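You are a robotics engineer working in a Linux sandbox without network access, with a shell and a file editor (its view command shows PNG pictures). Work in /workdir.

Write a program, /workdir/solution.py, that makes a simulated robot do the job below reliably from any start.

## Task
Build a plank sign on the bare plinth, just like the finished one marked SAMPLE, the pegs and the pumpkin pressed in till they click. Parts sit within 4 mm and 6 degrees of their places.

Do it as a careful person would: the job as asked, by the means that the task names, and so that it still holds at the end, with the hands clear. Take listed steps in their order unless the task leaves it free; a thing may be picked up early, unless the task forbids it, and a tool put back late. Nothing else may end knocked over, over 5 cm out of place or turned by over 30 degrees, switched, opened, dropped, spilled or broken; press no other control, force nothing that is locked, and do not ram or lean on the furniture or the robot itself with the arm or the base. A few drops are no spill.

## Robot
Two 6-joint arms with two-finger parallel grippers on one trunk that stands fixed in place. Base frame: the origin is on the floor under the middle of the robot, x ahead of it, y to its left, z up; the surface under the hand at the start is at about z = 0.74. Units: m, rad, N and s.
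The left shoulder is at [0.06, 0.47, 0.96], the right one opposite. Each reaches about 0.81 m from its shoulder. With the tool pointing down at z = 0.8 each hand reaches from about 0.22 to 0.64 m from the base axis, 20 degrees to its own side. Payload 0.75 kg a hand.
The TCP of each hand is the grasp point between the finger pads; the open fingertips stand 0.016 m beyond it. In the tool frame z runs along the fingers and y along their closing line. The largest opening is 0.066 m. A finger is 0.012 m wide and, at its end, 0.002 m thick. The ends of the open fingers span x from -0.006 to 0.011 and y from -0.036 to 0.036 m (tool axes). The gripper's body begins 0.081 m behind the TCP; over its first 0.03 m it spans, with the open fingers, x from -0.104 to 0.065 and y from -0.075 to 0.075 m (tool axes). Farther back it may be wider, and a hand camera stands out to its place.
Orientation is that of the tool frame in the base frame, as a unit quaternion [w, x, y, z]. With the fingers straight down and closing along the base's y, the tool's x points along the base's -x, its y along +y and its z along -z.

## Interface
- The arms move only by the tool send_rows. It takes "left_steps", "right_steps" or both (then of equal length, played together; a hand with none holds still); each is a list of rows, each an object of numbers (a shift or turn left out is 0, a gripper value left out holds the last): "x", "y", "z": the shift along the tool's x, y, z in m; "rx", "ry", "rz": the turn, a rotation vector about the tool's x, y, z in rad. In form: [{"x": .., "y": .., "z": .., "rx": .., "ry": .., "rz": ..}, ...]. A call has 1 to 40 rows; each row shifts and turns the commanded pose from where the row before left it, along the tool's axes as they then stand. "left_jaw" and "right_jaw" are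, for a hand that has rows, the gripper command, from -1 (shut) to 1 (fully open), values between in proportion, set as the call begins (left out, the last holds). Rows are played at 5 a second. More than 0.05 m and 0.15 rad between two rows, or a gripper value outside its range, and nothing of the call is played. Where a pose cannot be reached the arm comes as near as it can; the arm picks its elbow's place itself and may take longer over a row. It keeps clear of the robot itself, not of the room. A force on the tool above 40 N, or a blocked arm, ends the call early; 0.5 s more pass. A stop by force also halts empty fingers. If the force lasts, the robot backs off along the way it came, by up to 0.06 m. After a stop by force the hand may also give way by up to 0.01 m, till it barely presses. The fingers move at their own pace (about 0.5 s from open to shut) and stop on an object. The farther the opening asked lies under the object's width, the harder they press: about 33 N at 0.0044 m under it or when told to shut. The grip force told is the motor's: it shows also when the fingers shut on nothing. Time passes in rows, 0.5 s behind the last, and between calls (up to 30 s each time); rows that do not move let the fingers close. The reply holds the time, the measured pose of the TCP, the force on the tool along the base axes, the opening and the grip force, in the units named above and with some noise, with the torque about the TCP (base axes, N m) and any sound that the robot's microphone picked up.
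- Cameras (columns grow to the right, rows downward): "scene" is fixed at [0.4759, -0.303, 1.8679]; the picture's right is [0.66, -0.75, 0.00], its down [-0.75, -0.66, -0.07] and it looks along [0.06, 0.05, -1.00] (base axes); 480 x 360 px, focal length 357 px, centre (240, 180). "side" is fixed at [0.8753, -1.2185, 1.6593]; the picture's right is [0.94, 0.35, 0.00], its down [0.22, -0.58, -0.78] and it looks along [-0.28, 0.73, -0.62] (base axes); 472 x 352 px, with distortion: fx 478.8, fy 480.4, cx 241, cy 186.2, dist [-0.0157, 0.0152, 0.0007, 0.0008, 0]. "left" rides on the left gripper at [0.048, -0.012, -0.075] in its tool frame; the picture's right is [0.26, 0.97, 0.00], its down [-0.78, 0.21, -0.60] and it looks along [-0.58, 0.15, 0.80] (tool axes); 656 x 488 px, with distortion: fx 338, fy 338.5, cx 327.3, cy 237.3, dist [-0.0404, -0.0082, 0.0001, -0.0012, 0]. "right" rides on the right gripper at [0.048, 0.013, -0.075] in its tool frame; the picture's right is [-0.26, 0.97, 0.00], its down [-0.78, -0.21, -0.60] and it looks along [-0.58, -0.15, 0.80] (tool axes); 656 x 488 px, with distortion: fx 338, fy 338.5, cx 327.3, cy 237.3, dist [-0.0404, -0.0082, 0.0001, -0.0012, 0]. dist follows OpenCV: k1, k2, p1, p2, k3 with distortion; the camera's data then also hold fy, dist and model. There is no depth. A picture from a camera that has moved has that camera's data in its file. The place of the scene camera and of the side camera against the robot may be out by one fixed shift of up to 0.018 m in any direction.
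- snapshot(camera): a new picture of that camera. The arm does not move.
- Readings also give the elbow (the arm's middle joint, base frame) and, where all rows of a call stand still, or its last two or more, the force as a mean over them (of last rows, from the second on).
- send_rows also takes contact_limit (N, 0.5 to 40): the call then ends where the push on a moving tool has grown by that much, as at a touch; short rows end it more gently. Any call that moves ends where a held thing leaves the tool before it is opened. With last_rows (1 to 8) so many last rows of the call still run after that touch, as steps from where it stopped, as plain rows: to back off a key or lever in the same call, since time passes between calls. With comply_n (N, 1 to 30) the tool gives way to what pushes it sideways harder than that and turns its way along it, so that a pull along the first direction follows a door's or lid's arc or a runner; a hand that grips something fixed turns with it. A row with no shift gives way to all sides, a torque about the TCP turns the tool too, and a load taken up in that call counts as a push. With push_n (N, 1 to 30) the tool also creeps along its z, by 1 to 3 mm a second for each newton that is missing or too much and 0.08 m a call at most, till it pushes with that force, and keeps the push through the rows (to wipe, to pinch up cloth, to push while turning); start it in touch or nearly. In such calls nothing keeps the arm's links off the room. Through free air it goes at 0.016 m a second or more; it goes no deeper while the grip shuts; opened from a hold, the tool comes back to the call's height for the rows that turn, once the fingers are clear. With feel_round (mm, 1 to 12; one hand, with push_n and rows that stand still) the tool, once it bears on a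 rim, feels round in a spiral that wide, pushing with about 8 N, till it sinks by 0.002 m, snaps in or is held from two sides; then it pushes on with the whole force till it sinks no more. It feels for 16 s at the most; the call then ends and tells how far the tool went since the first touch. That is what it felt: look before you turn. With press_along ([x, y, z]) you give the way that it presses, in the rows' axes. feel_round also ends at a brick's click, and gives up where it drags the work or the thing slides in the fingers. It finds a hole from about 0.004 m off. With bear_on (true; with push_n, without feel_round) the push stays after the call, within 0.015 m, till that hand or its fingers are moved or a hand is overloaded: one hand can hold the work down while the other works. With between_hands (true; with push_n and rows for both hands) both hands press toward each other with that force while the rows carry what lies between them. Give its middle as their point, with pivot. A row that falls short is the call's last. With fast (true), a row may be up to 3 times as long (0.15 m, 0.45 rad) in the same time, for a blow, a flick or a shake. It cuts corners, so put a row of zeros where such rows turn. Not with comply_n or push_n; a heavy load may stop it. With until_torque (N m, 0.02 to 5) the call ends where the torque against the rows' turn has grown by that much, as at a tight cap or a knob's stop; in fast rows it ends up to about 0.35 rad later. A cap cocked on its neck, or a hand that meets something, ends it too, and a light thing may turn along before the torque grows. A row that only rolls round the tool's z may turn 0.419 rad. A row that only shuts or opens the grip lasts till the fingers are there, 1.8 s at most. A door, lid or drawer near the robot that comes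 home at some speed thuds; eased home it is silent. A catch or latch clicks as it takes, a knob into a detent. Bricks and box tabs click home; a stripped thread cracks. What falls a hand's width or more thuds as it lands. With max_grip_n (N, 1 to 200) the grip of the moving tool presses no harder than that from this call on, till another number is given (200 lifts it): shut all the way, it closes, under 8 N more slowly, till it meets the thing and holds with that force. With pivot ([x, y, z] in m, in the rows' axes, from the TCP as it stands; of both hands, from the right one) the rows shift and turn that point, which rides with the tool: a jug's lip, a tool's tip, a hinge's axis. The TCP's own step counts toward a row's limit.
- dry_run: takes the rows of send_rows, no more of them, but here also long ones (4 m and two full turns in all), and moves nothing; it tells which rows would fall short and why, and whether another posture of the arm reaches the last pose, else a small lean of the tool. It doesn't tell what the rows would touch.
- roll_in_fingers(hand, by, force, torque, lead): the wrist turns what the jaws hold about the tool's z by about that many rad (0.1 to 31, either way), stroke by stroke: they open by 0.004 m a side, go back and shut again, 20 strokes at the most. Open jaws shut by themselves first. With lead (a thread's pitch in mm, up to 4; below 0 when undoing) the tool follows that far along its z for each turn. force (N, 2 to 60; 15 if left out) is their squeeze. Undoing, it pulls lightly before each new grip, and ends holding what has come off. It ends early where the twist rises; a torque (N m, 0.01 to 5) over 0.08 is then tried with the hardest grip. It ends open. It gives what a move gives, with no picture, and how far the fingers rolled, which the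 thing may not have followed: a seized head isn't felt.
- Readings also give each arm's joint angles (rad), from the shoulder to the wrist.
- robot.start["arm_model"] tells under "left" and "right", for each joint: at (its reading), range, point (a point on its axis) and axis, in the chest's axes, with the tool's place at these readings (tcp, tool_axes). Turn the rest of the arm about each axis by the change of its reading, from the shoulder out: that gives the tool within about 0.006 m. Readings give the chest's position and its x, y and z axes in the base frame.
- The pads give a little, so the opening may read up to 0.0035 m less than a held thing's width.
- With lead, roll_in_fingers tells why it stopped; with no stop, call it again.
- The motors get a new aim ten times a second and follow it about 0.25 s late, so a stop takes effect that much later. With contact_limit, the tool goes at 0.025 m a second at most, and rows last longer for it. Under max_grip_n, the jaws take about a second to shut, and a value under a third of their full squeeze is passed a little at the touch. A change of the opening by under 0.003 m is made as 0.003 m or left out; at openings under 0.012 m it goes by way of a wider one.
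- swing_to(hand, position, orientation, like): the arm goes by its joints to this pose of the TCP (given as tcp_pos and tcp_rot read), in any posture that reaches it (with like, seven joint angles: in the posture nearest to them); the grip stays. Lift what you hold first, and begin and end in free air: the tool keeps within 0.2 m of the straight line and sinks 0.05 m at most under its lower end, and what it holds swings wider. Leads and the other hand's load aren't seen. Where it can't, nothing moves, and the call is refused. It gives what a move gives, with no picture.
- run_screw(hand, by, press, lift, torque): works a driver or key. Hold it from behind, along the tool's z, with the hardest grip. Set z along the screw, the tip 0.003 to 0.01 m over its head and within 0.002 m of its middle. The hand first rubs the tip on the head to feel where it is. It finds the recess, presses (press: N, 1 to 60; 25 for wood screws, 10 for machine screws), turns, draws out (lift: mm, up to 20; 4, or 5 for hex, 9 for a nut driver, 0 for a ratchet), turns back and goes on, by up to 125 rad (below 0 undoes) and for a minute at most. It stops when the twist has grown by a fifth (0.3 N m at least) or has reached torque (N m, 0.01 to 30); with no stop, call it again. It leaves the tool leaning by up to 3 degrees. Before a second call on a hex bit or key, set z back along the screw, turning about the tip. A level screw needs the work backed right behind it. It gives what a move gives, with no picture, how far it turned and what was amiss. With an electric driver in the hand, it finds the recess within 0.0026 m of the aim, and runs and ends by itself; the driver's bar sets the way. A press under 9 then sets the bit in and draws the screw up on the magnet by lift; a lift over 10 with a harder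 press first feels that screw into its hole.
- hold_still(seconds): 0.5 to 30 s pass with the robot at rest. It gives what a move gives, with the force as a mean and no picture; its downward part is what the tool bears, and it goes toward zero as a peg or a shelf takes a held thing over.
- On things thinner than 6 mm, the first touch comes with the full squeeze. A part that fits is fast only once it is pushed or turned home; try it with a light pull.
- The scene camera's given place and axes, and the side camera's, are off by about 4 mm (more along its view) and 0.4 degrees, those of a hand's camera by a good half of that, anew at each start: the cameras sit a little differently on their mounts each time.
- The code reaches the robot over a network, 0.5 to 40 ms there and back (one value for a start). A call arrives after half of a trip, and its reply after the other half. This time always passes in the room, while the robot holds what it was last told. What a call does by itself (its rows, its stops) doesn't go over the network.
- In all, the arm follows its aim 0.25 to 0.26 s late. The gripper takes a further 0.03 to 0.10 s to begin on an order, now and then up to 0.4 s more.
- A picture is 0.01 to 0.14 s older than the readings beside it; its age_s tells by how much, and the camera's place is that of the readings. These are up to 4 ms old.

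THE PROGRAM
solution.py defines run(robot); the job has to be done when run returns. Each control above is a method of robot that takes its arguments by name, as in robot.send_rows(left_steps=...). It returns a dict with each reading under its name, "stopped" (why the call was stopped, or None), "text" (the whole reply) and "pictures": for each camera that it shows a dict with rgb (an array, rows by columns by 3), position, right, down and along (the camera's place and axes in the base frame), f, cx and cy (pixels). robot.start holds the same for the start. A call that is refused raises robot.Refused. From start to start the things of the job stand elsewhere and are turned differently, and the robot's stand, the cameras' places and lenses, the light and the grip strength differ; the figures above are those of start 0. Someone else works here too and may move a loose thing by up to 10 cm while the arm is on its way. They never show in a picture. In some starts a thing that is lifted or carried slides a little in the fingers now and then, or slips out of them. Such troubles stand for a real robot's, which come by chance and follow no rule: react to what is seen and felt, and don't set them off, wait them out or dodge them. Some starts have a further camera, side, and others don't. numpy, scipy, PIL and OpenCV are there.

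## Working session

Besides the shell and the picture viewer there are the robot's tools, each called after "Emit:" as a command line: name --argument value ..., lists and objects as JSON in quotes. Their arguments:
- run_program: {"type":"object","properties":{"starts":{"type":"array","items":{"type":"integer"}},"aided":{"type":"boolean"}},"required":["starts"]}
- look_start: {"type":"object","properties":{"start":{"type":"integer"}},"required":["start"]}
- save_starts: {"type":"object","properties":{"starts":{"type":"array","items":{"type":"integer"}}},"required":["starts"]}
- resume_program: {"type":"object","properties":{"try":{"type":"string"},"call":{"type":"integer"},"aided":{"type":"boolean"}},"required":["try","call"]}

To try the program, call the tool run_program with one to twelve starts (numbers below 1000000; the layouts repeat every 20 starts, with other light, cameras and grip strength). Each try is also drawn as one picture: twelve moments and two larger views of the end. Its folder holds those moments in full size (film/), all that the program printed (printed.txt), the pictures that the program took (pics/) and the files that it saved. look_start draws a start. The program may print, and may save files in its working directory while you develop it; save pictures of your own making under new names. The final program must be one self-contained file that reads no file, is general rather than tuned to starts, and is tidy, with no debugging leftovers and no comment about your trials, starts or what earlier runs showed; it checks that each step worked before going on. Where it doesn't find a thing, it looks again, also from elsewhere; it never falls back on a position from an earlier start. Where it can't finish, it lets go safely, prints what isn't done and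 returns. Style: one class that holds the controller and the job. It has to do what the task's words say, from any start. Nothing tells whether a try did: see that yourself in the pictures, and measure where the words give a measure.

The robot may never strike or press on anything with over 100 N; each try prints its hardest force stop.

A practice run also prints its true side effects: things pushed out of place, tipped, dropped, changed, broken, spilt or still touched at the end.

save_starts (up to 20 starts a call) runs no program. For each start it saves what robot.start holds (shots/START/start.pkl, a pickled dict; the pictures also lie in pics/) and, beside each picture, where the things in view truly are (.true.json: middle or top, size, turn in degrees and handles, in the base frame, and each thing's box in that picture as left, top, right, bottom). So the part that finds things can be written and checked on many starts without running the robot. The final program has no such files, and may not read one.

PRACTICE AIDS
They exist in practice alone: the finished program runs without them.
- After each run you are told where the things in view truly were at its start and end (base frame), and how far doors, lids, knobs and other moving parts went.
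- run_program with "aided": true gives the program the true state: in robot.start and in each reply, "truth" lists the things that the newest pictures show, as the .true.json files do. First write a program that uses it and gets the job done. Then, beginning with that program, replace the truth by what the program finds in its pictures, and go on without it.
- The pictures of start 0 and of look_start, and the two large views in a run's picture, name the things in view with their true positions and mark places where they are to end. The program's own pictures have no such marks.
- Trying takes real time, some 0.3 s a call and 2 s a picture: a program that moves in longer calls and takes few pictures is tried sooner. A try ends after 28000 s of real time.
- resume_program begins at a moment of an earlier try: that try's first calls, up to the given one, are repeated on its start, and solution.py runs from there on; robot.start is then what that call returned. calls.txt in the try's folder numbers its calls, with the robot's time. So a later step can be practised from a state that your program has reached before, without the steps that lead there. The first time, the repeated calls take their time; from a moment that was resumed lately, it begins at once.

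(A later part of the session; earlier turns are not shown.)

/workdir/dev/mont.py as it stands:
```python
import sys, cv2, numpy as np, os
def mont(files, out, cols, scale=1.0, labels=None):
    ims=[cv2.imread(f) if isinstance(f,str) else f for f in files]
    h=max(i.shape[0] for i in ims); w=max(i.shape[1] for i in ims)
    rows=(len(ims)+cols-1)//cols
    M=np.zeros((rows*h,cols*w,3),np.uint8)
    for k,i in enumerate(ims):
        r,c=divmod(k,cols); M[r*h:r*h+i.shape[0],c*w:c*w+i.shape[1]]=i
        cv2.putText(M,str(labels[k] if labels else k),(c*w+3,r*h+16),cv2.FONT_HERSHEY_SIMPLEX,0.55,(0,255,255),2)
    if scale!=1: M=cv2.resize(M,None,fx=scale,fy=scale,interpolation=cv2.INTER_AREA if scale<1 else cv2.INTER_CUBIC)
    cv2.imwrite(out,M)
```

Emit:
run_program --starts '[300,301,302,303,304,305,306,307,308,309,310,311]'

```text
start 300: the program ran to its end; ended at 1096 s after 410 calls; force stops 0; side effects: none; picture: runs/071_start300/film.png
truly, at the start (base frame, m): bare sign plinth middle [0.633, -0.251, 0.753], turned 167.0 degrees; grooved post middle [0.547, -0.42, 0.856], turned 178.0 degrees; grooved post middle [0.544, -0.51, 0.856], turned -92.0 degrees; green plank middle [0.445, 0.119, 0.764], turned -116.0 degrees; orange plank middle [0.538, 0.073, 0.764], turned -116.0 degrees; white plank middle [0.352, 0.165, 0.764], turned -116.0 degrees; red plank middle [0.492, 0.096, 0.764], turned -116.0 degrees; yellow plank middle [0.398, 0.142, 0.764], turned -116.0 degrees; sign cap rail middle [0.423, -0.215, 0.748], turned 103.0 degrees; cream pumpkin peg middle [0.335, -0.114, 0.754], turned 62.0 degrees; cream pumpkin peg middle [0.445, -0.678, 0.754], turned -60.0 degrees; orange wooden pumpkin middle [0.371, -0.27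, 0.758], turned -170.0 degrees; post and peg rack middle [0.496, -0.464, 0.758], turned -92.0 degrees; plank rack middle [0.445, 0.119, 0.746], turned -116.0 degrees
truly, at the end (base frame, m): bare sign plinth middle [0.362, -0.049, 0.753], turned 150.0 degrees; grooved post middle [0.264, -0.018, 0.846], turned -30.0 degrees; grooved post middle [0.438, -0.119, 0.846], turned 150.0 degrees; green plank middle [0.351, -0.068, 0.784], turned 150.0 degrees; orange plank middle [0.352, -0.068, 0.82], turned 150.0 degrees; white plank middle [0.352, -0.068, 0.856], turned 150.0 degrees; red plank middle [0.352, -0.068, 0.892], turned 150.0 degrees; yellow plank middle [0.352, -0.068, 0.928], turned 150.0 degrees; sign cap rail middle [0.351, -0.068, 0.955], turned 150.0 degrees; cream pumpkin peg middle [0.261, -0.016, 0.962], turned -173.0 degrees; cream pumpkin peg middle [0.441, -0.121, 0.962], turned 173.0 degrees; orange wooden pumpkin middle [0.302, 0.016, 0.777], turned -35.0 degrees; post and peg rack middle [0.496, -0.464, 0.758], turned -92.0 degrees
The sign is built.

start 301: the program ran to its end; ended at 1085 s after 405 calls; force stops 0; side effects: none; picture: runs/071_start301/film.png
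truly, at the start (base frame, m): bare sign plinth middle [0.584, -0.041, 0.753], turned -1.0 degrees; grooved post middle [0.421, -0.238, 0.856], turned -172.0 degrees; grooved post middle [0.434, -0.327, 0.856], turned -82.0 degrees; green plank middle [0.475, 0.261, 0.764], turned -88.0 degrees; orange plank middle [0.579, 0.265, 0.764], turned -88.0 degrees; white plank middle [0.371, 0.256, 0.764], turned -88.0 degrees; red plank middle [0.527, 0.263, 0.764], turned -88.0 degrees; yellow plank middle [0.423, 0.259, 0.764], turned -88.0 degrees; sign cap rail middle [0.364, 0.004, 0.748], turned -72.0 degrees; cream pumpkin peg middle [0.539, -0.467, 0.754], turned -149.0 degrees; cream pumpkin peg middle [0.305, -0.369, 0.774], turned 99.0 degrees; orange wooden pumpkin middle [0.271, -0.313, 0.762], turned -38.0 degrees; post and peg rack middle [0.378, -0.289, 0.758], turned -82.0 degrees; plank rack middle [0.475, 0.261, 0.746], turned -88.0 degrees
truly, at the end (base frame, m): bare sign plinth middle [0.355, 0.002, 0.753], turned 0.0 degrees; grooved post middle [0.254, 0.024, 0.846], turned 0.0 degrees; grooved post middle [0.455, 0.025, 0.846], turned -180.0 degrees; green plank middle [0.356, 0.024, 0.784], turned 0.0 degrees; orange plank middle [0.355, 0.024, 0.82], turned 0.0 degrees; white plank middle [0.355, 0.024, 0.856], turned 0.0 degrees; red plank middle [0.356, 0.024, 0.892], turned 0.0 degrees; yellow plank middle [0.356, 0.024, 0.928], turned 0.0 degrees; sign cap rail middle [0.355, 0.025, 0.955], turned -180.0 degrees; cream pumpkin peg middle [0.25, 0.024, 0.962], turned -124.0 degrees; cream pumpkin peg middle [0.459, 0.025, 0.962], turned 40.0 degrees; orange wooden pumpkin middle [0.44, -0.024, 0.777], turned 169.0 degrees
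The sign is built.

start 302: the program ran to its end; ended at 1165 s after 449 calls; force stops 0; side effects: none; picture: runs/071_start302/film.png
truly, at the start (base frame, m): bare sign plinth middle [0.637, 0.091, 0.753], turned -5.0 degrees; grooved post middle [0.606, -0.154, 0.856], turned 157.0 degrees; grooved post middle [0.572, -0.237, 0.856], turned -113.0 degrees; green plank middle [0.506, 0.375, 0.764], turned -77.0 degrees; orange plank middle [0.607, 0.398, 0.764], turned -77.0 degrees; white plank middle [0.404, 0.353, 0.764], turned -77.0 degrees; red plank middle [0.557, 0.387, 0.764], turned -77.0 degrees; yellow plank middle [0.455, 0.364, 0.764], turned -77.0 degrees; sign cap rail middle [0.32, 0.077, 0.748], turned 27.0 degrees; cream pumpkin peg middle [0.363, -0.111, 0.754], turned -135.0 degrees; cream pumpkin peg middle [0.31, -0.261, 0.754], turned 20.0 degrees; orange wooden pumpkin middle [0.256, 0.051, 0.778], turned 159.0 degrees; plank rack middle [0.506, 0.375, 0.746], turned -77.0 degrees; post and peg rack middle [0.543, -0.176, 0.758], turned -113.0 degrees
truly, at the end (base frame, m): bare sign plinth middle [0.357, 0.041, 0.753], turned 25.0 degrees; grooved post middle [0.439, 0.104, 0.846], turned -156.0 degrees; grooved post middle [0.258, 0.019, 0.846], turned 25.0 degrees; green plank middle [0.348, 0.062, 0.784], turned 25.0 degrees; orange plank middle [0.349, 0.061, 0.82], turned 25.0 degrees; white plank middle [0.349, 0.062, 0.856], turned 25.0 degrees; red plank middle [0.348, 0.062, 0.892], turned 25.0 degrees; yellow plank middle [0.348, 0.062, 0.928], turned 25.0 degrees; sign cap rail middle [0.349, 0.061, 0.955], turned -155.0 degrees; cream pumpkin peg middle [0.254, 0.017, 0.962], turned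 -44.0 degrees; cream pumpkin peg middle [0.443, 0.105, 0.962], turned -95.0 degrees; orange wooden pumpkin middle [0.445, 0.054, 0.777], turned 94.0 degrees
The sign is built.

start 303: the program ran to its end; ended at 1047 s after 383 calls; force stops 0; side effects: none; picture: runs/071_start303/film.png
truly, at the start (base frame, m): bare sign plinth middle [0.693, -0.223, 0.753], turned -130.0 degrees; grooved post middle [0.435, -0.421, 0.856], turned -157.0 degrees; grooved post middle [0.47, -0.504, 0.856], turned -67.0 degrees; green plank middle [0.503, 0.124, 0.764], turned -85.0 degrees; orange plank middle [0.606, 0.133, 0.764], turned -85.0 degrees; white plank middle [0.399, 0.115, 0.764], turned -85.0 degrees; red plank middle [0.554, 0.128, 0.764], turned -85.0 degrees; yellow plank middle [0.451, 0.12, 0.764], turned -85.0 degrees; sign cap rail middle [0.498, -0.184, 0.748], turned -95.0 degrees; cream pumpkin peg middle [0.366, -0.045, 0.754], turned 124.0 degrees; cream pumpkin peg middle [0.588, -0.448, 0.754], turned -8.0 degrees; orange wooden pumpkin middle [0.416, -0.266, 0.762], turned -62.0 degrees; plank rack middle [0.503, 0.124, 0.746], turned -85.0 degrees; post and peg rack middle [0.406, -0.482, 0.758], turned -67.0 degrees
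truly, at the end (base frame, m): bare sign plinth middle [0.35, -0.096, 0.753], turned -32.0 degrees; grooved post middle [0.277, -0.024, 0.846], turned -32.0 degrees; grooved post middle [0.446, -0.131, 0.846], turned 148.0 degrees; green plank middle [0.362, -0.078, 0.784], turned -32.0 degrees; orange plank middle [0.361, -0.077, 0.82], turned -32.0 degrees; white plank middle [0.361, -0.077, 0.856], turned -32.0 degrees; red plank middle [0.362, -0.077, 0.892], turned -32.0 degrees; yellow plank middle [0.361, -0.077, 0.928], turned -32.0 degrees; sign cap rail middle [0.362, -0.077, 0.955], turned 148.0 degrees; cream pumpkin peg middle [0.273, -0.022, 0.963], turned -123.0 degrees; cream pumpkin peg middle [0.45, -0.133, 0.962], turned -127.0 degrees; orange wooden pumpkin middle [0.408, -0.164, 0.777], turned -13.0 degrees; post and peg rack middle [0.406, -0.482, 0.758], turned -67.0 degrees
The sign is built.

start 304: the program ran to its end; ended at 1170 s after 409 calls; force stops 0; side effects: none; picture: runs/071_start304/film.png
truly, at the start (base frame, m): bare sign plinth middle [0.567, -0.079, 0.753], turned -76.0 degrees; grooved post middle [0.516, -0.357, 0.856], turned -179.0 degrees; grooved post middle [0.518, -0.447, 0.856], turned -89.0 degrees; green plank middle [0.527, 0.235, 0.764], turned -76.0 degrees; orange plank middle [0.628, 0.26, 0.764], turned -76.0 degrees; white plank middle [0.426, 0.21, 0.764], turned -76.0 degrees; red plank middle [0.577, 0.248, 0.764], turned -76.0 degrees; yellow plank middle [0.476, 0.223, 0.764], turned -76.0 degrees; sign cap rail middle [0.339, -0.125, 0.748], turned 132.0 degrees; cream pumpkin peg middle [0.31, -0.349, 0.754], turned 20.0 degrees; cream pumpkin peg middle [0.55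, -0.294, 0.754], turned 113.0 degrees; orange wooden pumpkin middle [0.501, -0.547, 0.762], turned 4.0 degrees; post and peg rack middle [0.467, -0.403, 0.758], turned -89.0 degrees; plank rack middle [0.527, 0.235, 0.746], turned -76.0 degrees
truly, at the end (base frame, m): bare sign plinth middle [0.36, -0.024, 0.753], turned -19.0 degrees; grooved post middle [0.273, 0.029, 0.846], turned -19.0 degrees; grooved post middle [0.463, -0.035, 0.846], turned 161.0 degrees; green plank middle [0.368, -0.003, 0.784], turned -19.0 degrees; orange plank middle [0.368, -0.003, 0.82], turned -19.0 degrees; white plank middle [0.369, -0.004, 0.856], turned -19.0 degrees; red plank middle [0.369, -0.004, 0.892], turned -19.0 degrees; yellow plank middle [0.369, -0.003, 0.928], turned -19.0 degrees; sign cap rail middle [0.367, -0.002, 0.955], turned 161.0 degrees; cream pumpkin peg middle [0.467, -0.036, 0.962], turned -83.0 degrees; cream pumpkin peg middle [0.269, 0.031, 0.962], turned 178.0 degrees; orange wooden pumpkin middle [0.433, -0.075, 0.777], turned -54.0 degrees; post and peg rack middle [0.467, -0.403, 0.758], turned -89.0 degrees
The sign is built.

start 305: the program ran to its end; ended at 1095 s after 405 calls; force stops 0; side effects: none; picture: runs/071_start305/film.png
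truly, at the start (base frame, m): bare sign plinth middle [0.414, 0.009, 0.753], turned 178.0 degrees; grooved post middle [0.519, -0.326, 0.856], turned 169.0 degrees; grooved post middle [0.502, -0.414, 0.856], turned -101.0 degrees; green plank middle [0.497, 0.218, 0.764], turned -89.0 degrees; orange plank middle [0.601, 0.22, 0.764], turned -89.0 degrees; white plank middle [0.393, 0.215, 0.764], turned -89.0 degrees; red plank middle [0.549, 0.219, 0.764], turned -89.0 degrees; yellow plank middle [0.445, 0.217, 0.764], turned -89.0 degrees; sign cap rail middle [0.625, -0.156, 0.748], turned -88.0 degrees; cream pumpkin peg middle [0.402, -0.139, 0.754], turned 124.0 degrees; cream pumpkin peg middle [0.392, -0.279, 0.775], turned -63.0 degrees; orange wooden pumpkin middle [0.559, -0.111, 0.762], turned -80.0 degrees; plank rack middle [0.497, 0.218, 0.746], turned -89.0 degrees; post and peg rack middle [0.461, -0.361, 0.758], turned -101.0 degrees
truly, at the end (base frame, m): bare sign plinth middle [0.301, 0.059, 0.753], turned 106.0 degrees; grooved post middle [0.308, -0.043, 0.846], turned 106.0 degrees; grooved post middle [0.253, 0.149, 0.846], turned -74.0 degrees; green plank middle [0.281, 0.053, 0.784], turned 106.0 degrees; orange plank middle [0.28, 0.053, 0.82], turned 106.0 degrees; white plank middle [0.281, 0.053, 0.856], turned 106.0 degrees; red plank middle [0.281, 0.053, 0.892], turned 106.0 degrees; yellow plank middle [0.28, 0.052, 0.928], turned 106.0 degrees; sign cap rail middle [0.281, 0.052, 0.955], turned -74.0 degrees; cream pumpkin peg middle [0.309, -0.047, 0.962], turned -75.0 degrees; cream pumpkin peg middle [0.252, 0.151, 0.963], turned -147.0 degrees; orange wooden pumpkin middle [0.303, 0.148, 0.777], turned 116.0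 degrees
The sign is built.

start 306: the program ran to its end; ended at 1080 s after 397 calls; force stops 0; side effects: none; picture: runs/071_start306/film.png
truly, at the start (base frame, m): bare sign plinth middle [0.58, -0.11, 0.753], turned 60.0 degrees; grooved post middle [0.485, -0.361, 0.856], turned -179.0 degrees; grooved post middle [0.487, -0.451, 0.856], turned -89.0 degrees; green plank middle [0.502, 0.213, 0.764], turned -86.0 degrees; orange plank middle [0.606, 0.219, 0.764], turned -86.0 degrees; white plank middle [0.398, 0.206, 0.764], turned -86.0 degrees; red plank middle [0.554, 0.216, 0.764], turned -86.0 degrees; yellow plank middle [0.45, 0.209, 0.764], turned -86.0 degrees; sign cap rail middle [0.32, -0.057, 0.748], turned -123.0 degrees; cream pumpkin peg middle [0.327, -0.254, 0.754], turned 148.0 degrees; cream pumpkin peg middle [0.653, -0.416, 0.754], turned -168.0 degrees; orange wooden pumpkin middle [0.329, -0.537, 0.762], turned -127.0 degrees; post and peg rack middle [0.436, -0.407, 0.758], turned -89.0 degrees; plank rack middle [0.502, 0.213, 0.746], turned -86.0 degrees
truly, at the end (base frame, m): bare sign plinth middle [0.285, 0.032, 0.753], turned 88.0 degrees; grooved post middle [0.26, -0.068, 0.846], turned 89.0 degrees; grooved post middle [0.265, 0.133, 0.846], turned -92.0 degrees; green plank middle [0.263, 0.033, 0.784], turned 88.0 degrees; orange plank middle [0.263, 0.032, 0.82], turned 88.0 degrees; white plank middle [0.263, 0.033, 0.856], turned 88.0 degrees; red plank middle [0.263, 0.033, 0.892], turned 89.0 degrees; yellow plank middle [0.262, 0.033, 0.928], turned 89.0 degrees; sign cap rail middle [0.262, 0.033, 0.955], turned 88.0 degrees; cream pumpkin peg middle [0.26, -0.072, 0.962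], turned 160.0 degrees; cream pumpkin peg middle [0.265, 0.137, 0.962], turned -137.0 degrees; orange wooden pumpkin middle [0.313, 0.116, 0.777], turned -117.0 degrees; post and peg rack middle [0.436, -0.407, 0.758], turned -89.0 degrees
The sign is built.

start 307: the program ran to its end; ended at 1978 s after 674 calls; force stops 0; side effects: none; picture: runs/071_start307/film.png
truly, at the start (base frame, m): bare sign plinth middle [0.465, 0.094, 0.753], turned 0.0 degrees; grooved post middle [0.397, -0.252, 0.856], turned -158.0 degrees; grooved post middle [0.431, -0.336, 0.856], turned -68.0 degrees; green plank middle [0.456, 0.31, 0.764], turned -77.0 degrees; orange plank middle [0.558, 0.333, 0.764], turned -77.0 degrees; white plank middle [0.355, 0.288, 0.764], turned -77.0 degrees; red plank middle [0.507, 0.322, 0.764], turned -77.0 degrees; yellow plank middle [0.406, 0.299, 0.764], turned -77.0 degrees; sign cap rail middle [0.3, -0.066, 0.748], turned 140.0 degrees; cream pumpkin peg middle [0.59, -0.124, 0.754], turned 167.0 degrees; cream pumpkin peg middle [0.487, -0.09, 0.754], turned 167.0 degrees; orange wooden pumpkin middle [0.68, -0.07, 0.762], turned -65.0 degrees; post and peg rack middle [0.368, -0.313, 0.758], turned -68.0 degrees; plank rack middle [0.456, 0.31, 0.746], turned -77.0 degrees
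truly, at the end (base frame, m): bare sign plinth middle [0.367, 0.04, 0.753], turned 2.0 degrees; grooved post middle [0.466, 0.066, 0.846], turned -178.0 degrees; grooved post middle [0.266, 0.059, 0.846], turned 2.0 degrees; green plank middle [0.366, 0.062, 0.784], turned 2.0 degrees; orange plank middle [0.366, 0.062, 0.82], turned 2.0 degrees; white plank middle [0.365, 0.062, 0.856], turned 2.0 degrees; red plank middle [0.365, 0.062, 0.892], turned 2.0 degrees; yellow plank middle [0.365, 0.062, 0.928], turned 2.0 degrees; sign cap rail middle [0.218, -0.021, 0.748], turned 134.0 degrees; cream pumpkin peg middle [0.59, -0.124, 0.754], turned 167.0 degrees; cream pumpkin peg middle [0.487, -0.09, 0.754], turned 167.0 degrees; orange wooden pumpkin middle [0.452, 0.017, 0.777], turned -71.0 degrees
Not set in: rail, peg, peg (the rail can't be moved to a better place).

start 308: the program ran to its end; ended at 1149 s after 432 calls; force stops 0; side effects: none; picture: runs/071_start308/film.png
truly, at the start (base frame, m): bare sign plinth middle [0.581, -0.012, 0.753], turned -67.0 degrees; grooved post middle [0.535, -0.305, 0.856], turned 180.0 degrees; grooved post middle [0.535, -0.395, 0.856], turned -90.0 degrees; green plank middle [0.477, 0.277, 0.764], turned -96.0 degrees; orange plank middle [0.581, 0.267, 0.764], turned -96.0 degrees; white plank middle [0.374, 0.287, 0.764], turned -96.0 degrees; red plank middle [0.529, 0.272, 0.764], turned -96.0 degrees; yellow plank middle [0.425, 0.282, 0.764], turned -96.0 degrees; sign cap rail middle [0.31, -0.058, 0.748], turned 72.0 degrees; cream pumpkin peg middle [0.717, -0.224, 0.754], turned 39.0 degrees; cream pumpkin peg middle [0.514, -0.508, 0.754], turned -39.0 degrees; orange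 wooden pumpkin middle [0.321, -0.212, 0.762], turned 179.0 degrees; plank rack middle [0.477, 0.277, 0.746], turned -96.0 degrees; post and peg rack middle [0.485, -0.35, 0.758], turned -90.0 degrees
truly, at the end (base frame, m): bare sign plinth middle [0.354, 0.019, 0.753], turned 2.0 degrees; grooved post middle [0.253, 0.038, 0.846], turned 2.0 degrees; grooved post middle [0.453, 0.045, 0.846], turned -178.0 degrees; green plank middle [0.352, 0.042, 0.784], turned 2.0 degrees; orange plank middle [0.353, 0.042, 0.82], turned 2.0 degrees; white plank middle [0.353, 0.041, 0.856], turned 2.0 degrees; red plank middle [0.353, 0.041, 0.892], turned 2.0 degrees; yellow plank middle [0.353, 0.042, 0.928], turned 2.0 degrees; sign cap rail middle [0.353, 0.041, 0.955], turned -178.0 degrees; cream pumpkin peg middle [0.457, 0.045, 0.962], turned -74.0 degrees; cream pumpkin peg middle [0.249, 0.038, 0.962], turned -150.0 degrees; orange wooden pumpkin middle [0.439, -0.003, 0.777], turned -132.0 degrees
The sign is built.

start 309: the program ran to its end; ended at 1086 s after 404 calls; force stops 0; side effects: none; picture: runs/071_start309/film.png
truly, at the start (base frame, m): bare sign plinth middle [0.627, -0.101, 0.753], turned 91.0 degrees; grooved post middle [0.617, -0.313, 0.856], turned 178.0 degrees; grooved post middle [0.614, -0.403, 0.856], turned -92.0 degrees; green plank middle [0.539, 0.232, 0.764], turned -76.0 degrees; orange plank middle [0.64, 0.258, 0.764], turned -76.0 degrees; white plank middle [0.439, 0.207, 0.764], turned -76.0 degrees; red plank middle [0.59, 0.245, 0.764], turned -76.0 degrees; yellow plank middle [0.489, 0.22, 0.764], turned -76.0 degrees; sign cap rail middle [0.295, -0.19, 0.748], turned 74.0 degrees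; cream pumpkin peg middle [0.389, -0.153, 0.754], turned -166.0 degrees; cream pumpkin peg middle [0.5, -0.458, 0.774], turned -56.0 degrees; orange wooden pumpkin middle [0.5, -0.207, 0.762], turned 48.0 degrees; plank rack middle [0.539, 0.232, 0.746], turned -76.0 degrees
truly, at the end (base frame, m): bare sign plinth middle [0.381, -0.022, 0.753], turned -10.0 degrees; grooved post middle [0.484, -0.018, 0.846], turned 170.0 degrees; grooved post middle [0.286, 0.016, 0.846], turned -10.0 degrees; green plank middle [0.385, -0.001, 0.784], turned -10.0 degrees; orange plank middle [0.385, -0.001, 0.82], turned -10.0 degrees; white plank middle [0.386, -0.001, 0.856], turned -10.0 degrees; red plank middle [0.386, -0.001, 0.892], turned -10.0 degrees; yellow plank middle [0.386, -0.001, 0.928], turned -10.0 degrees; sign cap rail middle [0.385, -0.001, 0.955], turned 170.0 degrees; cream pumpkin peg middle [0.488, -0.019, 0.962], turned -129.0 degrees; cream pumpkin peg middle [0.282, 0.017, 0.962], turned 85.0 degrees; orange wooden pumpkin middle [0.461, -0.062, 0.777], turned -138.0 degrees
The sign is built.

start 310: the program ran to its end; ended at 1106 s after 389 calls; force stops 0; side effects: none; picture: runs/071_start310/film.png
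truly, at the start (base frame, m): bare sign plinth middle [0.596, -0.111, 0.753], turned -172.0 degrees; grooved post middle [0.535, -0.355, 0.856], turned 180.0 degrees; grooved post middle [0.535, -0.445, 0.856], turned -90.0 degrees; green plank middle [0.455, 0.094, 0.764], turned -95.0 degrees; orange plank middle [0.559, 0.085, 0.764], turned -95.0 degrees; white plank middle [0.351, 0.102, 0.764], turned -95.0 degrees; red plank middle [0.507, 0.089, 0.764], turned -95.0 degrees; yellow plank middle [0.403, 0.098, 0.764], turned -95.0 degrees; sign cap rail middle [0.571, -0.255, 0.748], turned 179.0 degrees; cream pumpkin peg middle [0.332, -0.303, 0.754], turned -166.0 degrees; cream pumpkin peg middle [0.497, -0.537, 0.754], turned -9.0 degrees; orange wooden pumpkin middle [0.326, -0.19, 0.762], turned -117.0 degrees; plank rack middle [0.455, 0.094, 0.746], turned -95.0 degrees; post and peg rack middle [0.485, -0.4, 0.758], turned -90.0 degrees
truly, at the end (base frame, m): bare sign plinth middle [0.254, 0.032, 0.753], turned 90.0 degrees; grooved post middle [0.231, 0.132, 0.846], turned -89.0 degrees; grooved post middle [0.232, -0.068, 0.846], turned 90.0 degrees; green plank middle [0.232, 0.033, 0.784], turned 90.0 degrees; orange plank middle [0.232, 0.031, 0.82], turned 91.0 degrees; white plank middle [0.232, 0.033, 0.856], turned 90.0 degrees; red plank middle [0.231, 0.032, 0.892], turned 90.0 degrees; yellow plank middle [0.231, 0.032, 0.928], turned 90.0 degrees; sign cap rail middle [0.232, 0.032, 0.955], turned -89.0 degrees; cream pumpkin peg middle [0.232, -0.072, 0.962], turned -99.0 degrees; cream pumpkin peg middle [0.231, 0.136, 0.962], turned -150.0 degrees; orange wooden pumpkin middle [0.279, 0.117, 0.777], turned -110.0 degrees
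The sign is built.

start 311: the program ran to its end; ended at 1136 s after 411 calls; force stops 0; side effects: none; picture: runs/071_start311/film.png
truly, at the start (base frame, m): bare sign plinth middle [0.493, -0.1, 0.753], turned 87.0 degrees; grooved post middle [0.616, -0.395, 0.856], turned -178.0 degrees; grooved post middle [0.62, -0.485, 0.856], turned -88.0 degrees; green plank middle [0.563, 0.179, 0.764], turned -98.0 degrees; orange plank middle [0.666, 0.164, 0.764], turned -98.0 degrees; white plank middle [0.46, 0.194, 0.764], turned -98.0 degrees; red plank middle [0.614, 0.171, 0.764], turned -98.0 degrees; yellow plank middle [0.511, 0.186, 0.764], turned -98.0 degrees; sign cap rail middle [0.34, 0.15, 0.748], turned 90.0 degrees; cream pumpkin peg middle [0.655, -0.181, 0.754], turned -57.0 degrees; cream pumpkin peg middle [0.404, -0.313, 0.754], turned -82.0 degrees; orange wooden pumpkin middle [0.377, -0.235, 0.762], turned -33.0 degrees; plank rack middle [0.563, 0.179, 0.746], turned -98.0 degrees
truly, at the end (base frame, m): bare sign plinth middle [0.287, 0.032, 0.753], turned 85.0 degrees; grooved post middle [0.273, 0.134, 0.846], turned -95.0 degrees; grooved post middle [0.256, -0.066, 0.846], turned 85.0 degrees; green plank middle [0.265, 0.034, 0.784], turned 85.0 degrees; orange plank middle [0.265, 0.034, 0.82], turned 85.0 degrees; white plank middle [0.265, 0.034, 0.856], turned 85.0 degrees; red plank middle [0.264, 0.034, 0.892], turned 85.0 degrees; yellow plank middle [0.264, 0.033, 0.928], turned 85.0 degrees; sign cap rail middle [0.264, 0.035, 0.955], turned 85.0 degrees; cream pumpkin peg middle [0.256, -0.069, 0.962], turned -176.0 degrees; cream pumpkin peg middle [0.273, 0.137, 0.962], turned -109.0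 degrees; orange wooden pumpkin middle [0.32, 0.114, 0.777], turned -93.0 degrees
The sign is built.
```

View /workdir/runs/071_start307/film.png

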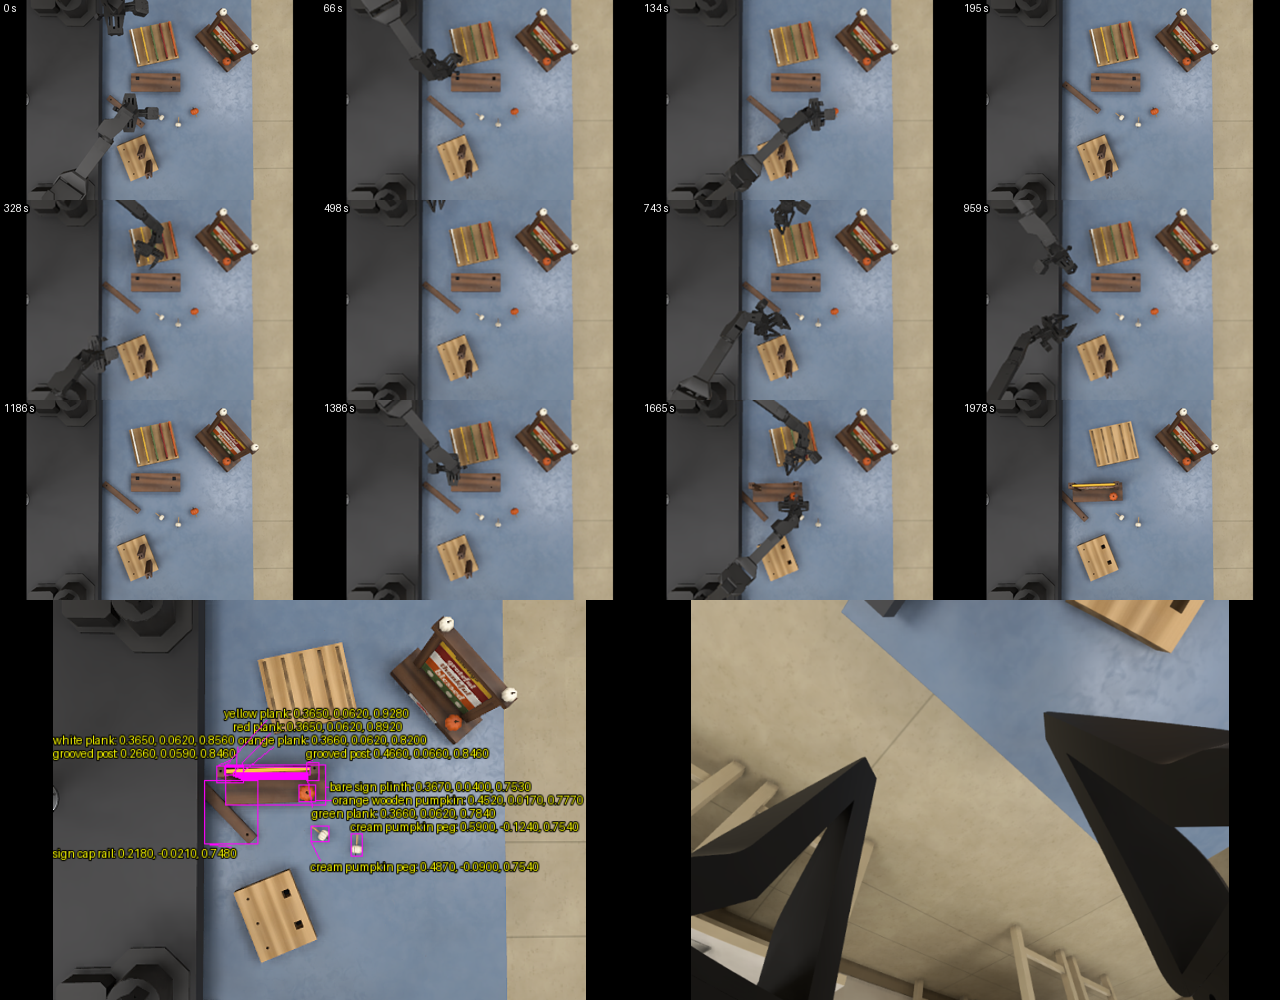

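```bash
cd /workdir/runs/071_start307; ls; ls pics | grep -c png; wc -l calls.txt; sed -n 300,330p calls.txt | cut -c1-200; cat ../../dev/m.py
```

```text
calls.txt
film
film.png
pics
printed.txt
solution.py
257
674 calls.txt
300 965.3 s send_rows
301 974.0 s send_rows
302 975.1 s send_rows
303 975.1 s snapshot
304 979.0 s send_rows
305 979.0 s snapshot
306 988.1 s send_rows
307 988.1 s snapshot
308 997.2 s send_rows
309 997.3 s snapshot
310 1001.0 s send_rows
311 1001.0 s snapshot
312 1006.3 s send_rows
313 1006.3 s snapshot
314 1014.5 s send_rows
315 1014.5 s snapshot
316 1021.1 s send_rows
317 1021.1 s snapshot
318 1028.3 s send_rows
319 1028.3 s snapshot
320 1035.6 s send_rows
321 1035.6 s snapshot
322 1040.6 s send_rows
323 1040.6 s snapshot
324 1044.9 s send_rows
325 1044.9 s snapshot
326 1050.1 s send_rows
327 1050.2 s snapshot
328 1059.8 s send_rows
329 1059.8 s snapshot
330 1064.3 s send_rows
import sys,glob
from mont import mont
run=glob.glob(f'/workdir/runs/{sys.argv[1]}*')[0]; cols=int(sys.argv[2]); sc=float(sys.argv[3])
fs=[]
for a in sys.argv[4:]:
    if '-' in a:
        lo,hi=map(int,a.split('-')); fs+=[f for f in sorted(glob.glob(run+'/v*.jpg')) if lo<=int(f.split('/')[-1][1:].split('_')[0])<=hi]
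    else: fs+=sorted(glob.glob(run+'/v%03d*.jpg'%int(a)))
mont(fs,'/workdir/dev/a.png',cols,sc,[f.split('/')[-1][:-4] for f in fs])
```

```bash
cd /workdir; grep -n "PLATFORM\|^ROOM" src/*.py; sed -n '/def free_spots/,$p' src/e_seeing.py
```

```text
src/b_shapes.py:169:PLATFORM = shape([box((-0.4, 0.19), (-0.9, 0.9), (0.7, 0.84))], spacing=1)
src/b_shapes.py:170:ROOM = shape([box((-0.4, 1.5), (-1.2, 1.2), (0.5, TABLE))] + PLATFORM.solids, spacing=1)
src/h_planning.py:109:        return self.placed([self.post_rack, self.plank_rack, self.sample]) + [(PLATFORM, np.eye(4))]
src/h_planning.py:205:        others = self.placed(self.present(but=[rack] + racked)) + [(PLATFORM, np.eye(4))]
    def free_spots(self, view, pitch):
        spots = itertools.product(np.arange(0.2, 0.95, pitch), np.arange(-0.76, 0.7, pitch), [TABLE])
        return self.shown(view, np.array(list(spots)))

    def stain(self, view, colour):
        """Where a picture shows a colour that no known thing accounts for."""
        image, C = likeness(self.tint_of(view), colour), inv(self.eye(view)[0])
        for thing in self.present():
            points = move(C @ self.where(thing), thing.form.cloud)
            plain = thing.form.solids[0].colour in {DARK, TAN} - {colour} and thing is not self.sample
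            if not plain and points[:, 2].min() > 0.02:
                cv2.fillConvexPoly(image, cv2.convexHull(np.int32(project(view.lens, points) + 0.5)), 0)
        return image

    def candidates(self, view, parts, spots, count, twist_apart=0.7):
        """Likely (score, x, y, yaw) of a thing that rests like this, by its colours alone."""
        C, groups = inv(self.eye(view)[0]), probes(parts, self.rng)
        maps = {colour: self.stain(view, colour) for colour in {group[0] for group in groups}}

        def score(guesses):
            turned = np.exp(1j * guesses[:, 2:])
            total = 0
            for colour, points, weights in groups:
                at = turned * (points[:, 0] + 1j * points[:, 1]) + guesses[:, :1] + 1j * guesses[:, 1:2]
                at = np.stack([at.real, at.imag, np.broadcast_to(TABLE + points[:, 2], at.shape)], -1)
                total = total + sample(maps[colour], project(view.lens, move(C, at))) @ weights
            return total

        colour, points, _ = groups[0]
        size = np.ptp(points, axis=0).max()
        around = spots[:, None] + (0, 0, points[:, 2].mean()) + 0.12 * size * np.array([0 * X, X, Y, -X, -Y])
        spots = spots[sample(maps[colour], project(view.lens, move(C, around))).mean(1) > 0.15][:, :2]
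        if not len(spots):
            return []
        guesses = np.c_[np.repeat(spots, 24, 0), np.tile(np.arange(24) * np.pi / 12, len(spots))]
        marks, found = np.concatenate([score(part) for part in np.array_split(guesses, 1 + len(guesses) // 5000)]), []
        for _ in range(count):
            start = guesses[marks.argmax()]
            best, mark = climb(score, start, (0.006, 0.006, 0.12), self.rng, 300, 3)
            found.append((mark, *best))
            apart = np.hypot(*(guesses[:, :2] - start[:2]).T)
            marks[(apart < max(0.03, 0.2 * size)) & (np.abs(wrap(guesses[:, 2] - start[2])) < twist_apart)] = -9
            marks[apart < 0.6 * size] -= 0.025
        return sorted(found, reverse=True)

    def family(self, thing):
        return [thing] + [other for other in self.things if other.known and other.parent is thing]

    def find(self, view, thing):
        """Searches a picture for a thing that rests on the table, with all it carries."""
        family = self.family(thing)
        places = [np.eye(4)] + [other.value for other in family[1:]]
        spots, crowded = self.free_spots(view, 0.008), 0.04 * sum(member.seated for member in family)
        options = [(0.45, thing.value)] if thing.value[2, 3] > 0 else []
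        for rest in thing.form.rests:
            parts = [(member.form, rest @ T, member.colour) for member, T in zip(family, places)]
            options += [(mark + crowded, flat(x, y, yaw) @ rest)
                        for mark, x, y, yaw in self.candidates(view, parts, spots, 24, 0.4)]
        before, tried, C = self.memory(), [], self.eye(view)[0]
        for mark, T in sorted(options, key=lambda option: -option[0])[:24]:
            if mark > 0.25:
                for yaw in (0.12, 0.04):
                    self.put(thing, T, (0.009, 0.009, 0.0002, 0.001, 0.001, yaw))
                    count, share = self.fit(view, family)
                    T = self.where(thing)
                aside = (C @ inv(self.eye(view)[0]) @ T - T)[:3, 3] * (1, 1, 0)
                tried.append((mark + 2 * count @ share / max(count.sum(), 25), shift(aside) @ T))
                self.recall(before)
        mark, T = max(tried, key=lambda option: option[0], default=(0, None))
        if mark < 1.95:
            thing.known = False
            return False
        if thing is self.plank_rack and T[0, 1] < 0:
            T = T @ turn(np.pi * Z)
        self.put(thing, T, (0.05, 0.05, 0.0002, 0.001, 0.001, 0.2))
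        self.fit(view, family, search=False)
        self.doubt(thing, NUDGE / 4, shift(T[:3, 3]))
        return True

    def try_fit(self, view, things, spread=None, enough=GOOD_FIT):
        """Keeps a fit only if it is good: True, False, or None if too little is in sight."""
        before = self.memory()
        if spread is not None:
            T, parent = self.where(things[0]), things[0].parent
            self.doubt(things[0], spread, self.tool(parent) if parent in HANDS else T if parent else shift(T[:3, 3]))
        count, share = self.fit(view, things)
        if count.sum() >= 14 and count @ share / count.sum() > enough:
            return True
        self.recall(before)
        return False if count.sum() >= 25 else None

    def painted(self, view, plank):
        """Whether a plank's top shows its own colour rather than the rack's."""
        top = np.linspace(-0.09 * X, 0.09 * X, 40) + (PLANK_HIGH + 0.001) * Z
        seen = self.tints_at(view, move(self.where(plank), top))
        if plank.colour is None or not len(seen):
            return True
        own, rack = (np.linalg.norm((seen - colour)[:, :2], axis=1)
                     for colour in (np.multiply(0.85, plank.colour), TAN))
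        return np.mean(own < rack) > 0.5

    def fit_tipped(self, view, plank):
        """Fits a racked plank, upright or tipped either way in its slot; the answer is that of try_fit."""
        before, tried, misfits = self.memory(), [], 0
        for lean in (0, TIPPED, -TIPPED):
            plank.value = plank.home[1] @ turn(lean * X, 0.004 * Z)
            self.doubt(plank, LEAN, self.where(plank))
            (count,), (share,) = self.fit(view, [plank])
            if count >= 14 and share > FAIR_FIT and self.painted(view, plank):
                tried.append((share, self.memory()))
            misfits += count >= 25
            self.recall(before)
        if tried:
            self.recall(max(tried, key=lambda option: option[0])[1])
        return bool(tried) if tried or misfits == 3 else None

    def study(self, view):
        """Updates the estimate by a picture and notes, for each thing in sight, whether it fits."""
        apart = [thing for thing in self.present() if thing.form.pieces or thing.parent in HANDS]
        rigid = self.present(but=apart + [self.sample])
        before = self.memory()
        count, share = self.fit(view, rigid)
        strays = []
        for thing, points, part in zip(rigid, count, share):
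            thing.fits = True if points >= 14 and part > GOOD_FIT else None
            members = [among(other, self.family(thing)) for other in rigid]
            if points and part < GOOD_FIT or count[members] @ share[members] < GOOD_FIT * count[members].sum():
                strays.append(thing)
        if strays:
            self.recall(before)
            good = [thing for thing in rigid if not among(thing, strays) and not among(thing.parent, strays)]
            if not self.try_fit(view, good):
                for thing in good:
                    thing.fits = None
        for thing in sorted(strays, key=lambda stray: stray.parent is not None):
            if thing.parent is None:
                family = [other for other in rigid if among(other, self.family(thing))]
                enough = 0.55 if thing is self.plank_rack else GOOD_FIT
                thing.fits = self.try_fit(view, family, NUDGE) or self.try_fit(view, [thing], NUDGE, enough)
            elif thing.parent.fits is False:
                thing.fits = False
            elif thing.parent is self.plank_rack:
                thing.fits = self.try_fit(view, [thing]) or self.fit_tipped(view, thing)
            else:
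                thing.fits = (self.try_fit(view, [thing]) or self.try_fit(view, [thing], PLAY)
                              or self.try_fit(view, [thing], enough=FAIR_FIT))
        for thing in apart:
            thing.fits = None if thing.parent == view.camera else self.try_fit(view, [thing])
            if thing.fits is False and thing.parent in HANDS:
                thing.fits = (self.try_fit(view, [thing], SLIDE + 2 * thing.form.roll)
                              or self.try_fit(view, [thing], enough=FAIR_FIT))
            elif thing.fits is False:
                thing.fits = self.try_fit(view, [thing], PLAY if thing.seated else TUMBLE / 2)
        return view

    def resting_poses(self, view, thing, spots):
        """How a part may rest at these spots, by its colours, the likeliest first."""
        options = [(mark, flat(x, y, yaw) @ rest) for rest in thing.form.rests
                   for mark, x, y, yaw in self.candidates(view, [(thing.form, rest, thing.colour)], spots, 3)]
        return [T for mark, T in sorted(options, key=lambda option: -option[0]) if mark > 0.2]

    def triangulate(self, views, thing, spots):
        """Guesses at a peg or the pumpkin over these spots, however it leans, from its colours in several views."""
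        def matches(points, body, blur=1):
            maps = [likeness(self.tint_of(view), body.colour) for view in views]
            maps = [cv2.GaussianBlur(image, (0, 0), blur) - cv2.blur(image, (6 * blur + 19,) * 2) for image in maps]
            return np.array([sample(image, project(view.lens, move(inv(self.eye(view)[0]), points)))
                             for image, view in zip(maps, views)])

        form, axes, found = thing.form, unit(self.rng.normal(size=(600, 3))), [Z]
        heads = spots[:, None] + np.outer(np.arange(0.012, 0.07, 0.003), Z)
        marks = np.maximum(matches(heads, form.solids[0], int(800 * form.radius)), 0.01).prod(0)
        head = heads[marks >= 0.85 * marks.max()].mean(0)
        axes = axes[head[2] + form.tip * axes[:, 2] > TABLE - 0.005]
        marks = sum(matches(head + axes[:, None] * np.linspace(*body.points[:2, 2], 7)[1:-1, None], body).mean((0, 2))
                    for body in form.solids[1:])
        for axis in axes[np.argsort(-marks)]:
            if len(found) < 5 and (np.dot(found, axis) < 0.85).all():
                found.append(axis)
        return [shift(head) @ turn(swing(Z, axis)) for axis in found]

    def cover(self, views, thing, poses):
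        """For each pose of a long part, one near it, leaning or not, that covers its colour in all the views."""
        body, beads = thing.form.solids[0], self.rng.permutation(thing.form.beads)[:80]
        middle, size = body.points.mean(0), np.ptp(body.points, axis=0)
        edges = beads[:, :3] - middle
        points = np.vstack([0.85 * edges, edges + 0.005 * (beads[:, 6:9] + beads[:, 9:12])])
        maps = [(view.lens, inv(self.eye(view)[0]), self.stain(view, thing.colour or body.colour)) for view in views]
        for T in poses:
            def score(guesses):
                at = move(T, middle + guesses[:, None, :3] + points @ Rotation.from_rotvec(-guesses[:, 3:]).as_matrix())
                shown = sum(sample(image, project(lens, move(C, at))) for lens, C, image in maps) / len(maps)
                return shown @ np.repeat([1, -0.6], 80) / 80 - 30 * np.maximum(0, TABLE - at[:, :80, 2].min(1))

            best = climb(score, np.zeros(6), np.r_[[0.015] * 3, 0.15 + 0.5 * (size > 0.1)], self.rng, 2000, 8)[0]
            yield T @ shift(best[:3]) @ turn(best[3:], middle)

    def fit_part(self, views, thing, spots):
        """Settles on the guess at a loose part that fits all the views best."""
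        before, tried, planes = self.memory(), [], self.obstacles(but=[thing])
        poses = [T for view in views for T in self.resting_poses(view, thing, spots)[:3]]
        poses += self.triangulate(views, thing, spots) if thing.form.pieces else list(self.cover(views, thing, poses))
        spread = TUMBLE if thing.form.pieces else TUMBLE / 2
        for T in poses:
            self.put(thing, T, 0 * spread)
            for k, view in enumerate(views + views):
                self.doubt(thing, spread / 6 if k else spread, shift(self.middle(thing)))
                self.fit(view, [thing])
            count, share = np.hstack([self.fit(view, [thing], search=False) for view in views])
            colours = np.mean([self.colour_match(view, thing) for view in views])
            sunk = max(0, -0.003 - gap(thing.form, self.where(thing), planes))
            if count.sum() >= 25 and count @ share / count.sum() > GOOD_FIT and colours > 0.3 and sunk < 0.006:
                tried.append((count @ share / count.sum() + colours + np.log(count.sum()) / 4 - 50 * sunk,
                              self.memory()))
            self.recall(before)
        if tried:
            self.recall(max(tried, key=lambda option: option[0])[1])
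        return bool(tried)

    def colour_match(self, view, thing):
        """How well the middle of a thing's bodies shows the colours they should have."""
        M, marks = inv(self.eye(view)[0]) @ self.where(thing), []
        for body in thing.form.solids:
            middle = body.points.mean(0)
            points = move(M, middle + 0.5 * (body.points - middle))
            tint = sample(self.tint_of(view), project(view.lens, points))
            marks.append(likeness(tint, thing.colour or body.colour).mean())
        return np.average(marks, weights=[2, 2, 1][:len(marks)])

    def groove_votes(self, view, post):
        """For each quarter turn of a post, how well its groove would fit a picture."""
        found, votes, form, post.form = post.value, np.zeros(4), post.form, POST
        for quarter in range(4):
            post.value = found @ turn(quarter * np.pi / 2 * Z)
            marks = self.outline(view, [post], spacing=3)
            if marks is not None:
                offsets, power = find_edges(view.rgb, marks.pixels, marks.normals, 2.5)
                votes[quarter] = (2 * ((power > 0) & (np.abs(offsets) < 1)).any(1) - 1) @ marks.weight
        post.value, post.form = found, form
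        return votes

    def rename(self, thing, symmetry):
        """Swaps a thing's pose for one in which it looks much the same."""
        thing.value, A = thing.value @ symmetry, adjoint(inv(symmetry))
        self.cov[thing.slot] = A @ self.cov[thing.slot]
        self.cov[:, thing.slot] = self.cov[:, thing.slot] @ A.T
```

```bash
cd /workdir; sed -n 1,200p src/e_seeing.py | sed -n '/def outline/,/def free_spots/p' | head -175
```

```text
    def outline(self, view, things, spacing=5):
        """Points on the things' visible edges, and how the unknowns move them in the picture.

        The ends of a held post count for little: its tenon is easily mistaken for a socket's rim.
        """
        lens, (C, moves_eye), blinds, columns = view.lens, self.eye(view), self.blinds(view), []
        for owner, thing in enumerate(things):
            T, moves_thing = self.locate(thing)
            M = inv(C) @ T
            points, steps, edge, slop = contour(thing.form, inv(M)[:3, 3])
            pixels = project(lens, move(M, points))
            along = project(lens, move(M, points + steps)) - pixels
            length = np.linalg.norm(along, axis=1) * in_picture(lens, move(M, points))
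            run = np.cumsum(length)
            keep = np.flatnonzero(run // spacing > (run - length) // spacing)
            keep = keep[~hidden(C[:3, 3], move(T, points[keep]), blinds)] if len(keep) else keep
            if len(keep):
                near = move(M, points[keep])
                flow = np.stack([project(lens, near + 1e-5 * axis) - pixels[keep] for axis in (X, Y, Z)], -1) * 1e5
                lengthwise = np.abs(unit(steps[keep])[:, np.ptp(thing.form.cloud, axis=0).argmax()])
                free = thing.parent in HANDS + (None,) and not thing.form.pieces
                levers = np.where(slop[keep, None] > ROUGH, M[:3, 3], near)
                rows = np.concatenate([flow, np.cross(levers[:, None], flow)], -1)
                columns.append((pixels[keep], unit(along[keep])[:, ::-1] * (1, -1),
                                rows @ (adjoint(inv(C)) @ (moves_thing - moves_eye)),
                                slop[keep] * lens["f"] / near[:, 2],
                                np.bincount(edge[keep])[edge[keep]], np.full(len(keep), owner),
                                free & (lengthwise < 0.5)))
        if not columns:
            return None
        pixels, normals, flow, slop, fellows, owner, end = map(np.concatenate, zip(*columns))
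        owned = np.eye(len(things))[owner]
        trust = 1 - 0.99 * end * (owned @ [thing.form is POST and thing.parent in HANDS for thing in things])
        outward = ((pixels - owned @ (owned.T @ pixels / np.maximum(owned.sum(0), 1)[:, None])) * normals).sum(1)
        return Record(pixels=pixels, normals=normals, flow=flow, slop=slop, owner=owner, end=end,
                      swell=0.4 * np.sign(outward)[:, None] * owned,
                      across=np.einsum("ni,nij->nj", normals, flow),
                      weight=trust / ((0.35 ** 2 + slop ** 2) * np.maximum(1, fellows * spacing / 18)))

    def snap_to_edges(self, view, marks):
        """The likely change of the unknowns that lays an outline on the picture's edges."""
        some = self.rng.permutation(len(marks.pixels))[:250]
        values, vectors = np.linalg.eigh(self.cov)
        root = vectors * np.sqrt(np.maximum(values, 0))
        _, sizes, ways = np.linalg.svd(marks.across[some] @ root / np.sqrt(len(some)), full_matrices=False)
        if sizes[0] < 1.2:
            return np.zeros(len(self.cov))
        ways = root @ ways[sizes > 0.6].T
        flow, sizes = marks.flow[some] @ ways, sizes[sizes > 0.6]
        slant = np.round(np.arctan2(*marks.normals[some].T[::-1]) / np.pi * 8).astype(int) % 8
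        best, spread = np.zeros(len(sizes)), np.ones(len(sizes))
        for blur in (6, 2) if sizes[0] > 6 else (2,):
            strength = self.edge_strength(view, blur)

            def score(guesses):
                at = np.round(marks.pixels[some] + np.einsum("nij,mj->mni", flow, guesses)).astype(int)
                at = np.clip(at, 0, np.subtract(strength.shape[1::-1], 1))
                return strength[at[..., 1], at[..., 0], slant].mean(1) * np.exp(-0.01 * (guesses ** 2).sum(1))

            best = climb(score, best, spread, self.rng, 3000 if blur == 6 else 1000)[0]
            spread = np.minimum(1, 4 / sizes)
        return ways @ best

    @staticmethod
    def edge_strength(view, blur):
        if not view.edges:
            view.edges[0] = edge_maps(view.rgb)
        if blur not in view.edges:
            smooth = cv2.GaussianBlur(view.edges[0], (0, 0), blur)
            view.edges[blur] = smooth - cv2.blur(smooth, (8 * blur + 1,) * 2)
        return view.edges[blur]

    def fit(self, view, things, search=True):
        """Updates the estimate by one picture; for each thing, its points and the share that fit.

        The share is low for a thing whose sides fit but whose ends don't.
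        """
        before, marks = self.memory(), self.outline(view, things)
        if marks is None or len(marks.pixels) < 8:
            return np.zeros(len(things), int), np.zeros(len(things))
        identity = np.eye(len(self.cov))
        change = self.snap_to_edges(view, marks) if search else np.zeros(len(identity))
        for reach in (5, 3, 2):
            self.recall(before, change)
            marks = self.outline(view, things) or marks
            offsets, power = find_edges(view.rgb, marks.pixels, marks.normals, reach + 1)
            offsets = offsets + (marks.across @ change)[:, None]
            scale, each = (reach / 3 + marks.slop)[:, None], np.arange(len(power))
            for _ in range(4):
                miss = offsets - (marks.across @ change)[:, None]
                nearness = 1 / (1 + (miss / scale) ** 2)
                chosen = each, (np.sqrt(power) * nearness).argmax(1)
                told = weighed(marks, marks.weight * (power[chosen] > 0) * nearness[chosen] ** 2)
                gain = told @ marks.across @ self.cov
                change = self.cov @ np.linalg.solve(identity + gain, told @ offsets[chosen])
        self.recall(before, change)
        self.cov -= self.cov @ np.linalg.solve(identity + gain, gain)
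        self.cov = (self.cov + self.cov.T) / 2
        fitting = (power[chosen] > 0) & (np.abs(miss[chosen]) < 0.9 + 1.2 * marks.slop)
        count, fitted, whole, ends, met = (np.bincount(marks.owner, weights, len(things)) for weights in (
            None, fitting / (0.5 + marks.slop), 1 / (0.5 + marks.slop), marks.end, marks.end & fitting))
        return count, np.minimum(fitted / np.maximum(whole, 1e-9), 0.45 + (met + 1) / (ends + 1))

    def tint_of(self, view):
        """The picture's tints against the table's."""
        if view.tint is None:
            tint = tints(view.rgb)
            spots = self.free_spots(view, 0.015)
            if len(spots) < 30:
                spots = self.free_spots(view, 0.004)
            if len(spots) >= 30:
                seen = sample(tint, project(view.lens, move(inv(self.eye(view)[0]), spots)))
                self.grounds[view.camera] = np.median(seen[seen[:, 0] <= np.percentile(seen[:, 0], 60)], 0)
            view.tint = tint - self.grounds.get(view.camera, self.grounds["scene"])
        return view.tint

    def shown(self, view, points):
        """Those of the points that a picture shows, as far as known things tell."""
        C = self.eye(view)[0]
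        points = points[in_picture(view.lens, move(inv(C), points))]
        return points[~hidden(C[:3, 3], points, self.blinds(view))] if len(points) else points

    def tints_at(self, view, points):
        points = move(inv(self.eye(view)[0]), self.shown(view, points))
        return sample(self.tint_of(view), project(view.lens, points)) if len(points) else points

    def free_spots(self, view, pitch):
```

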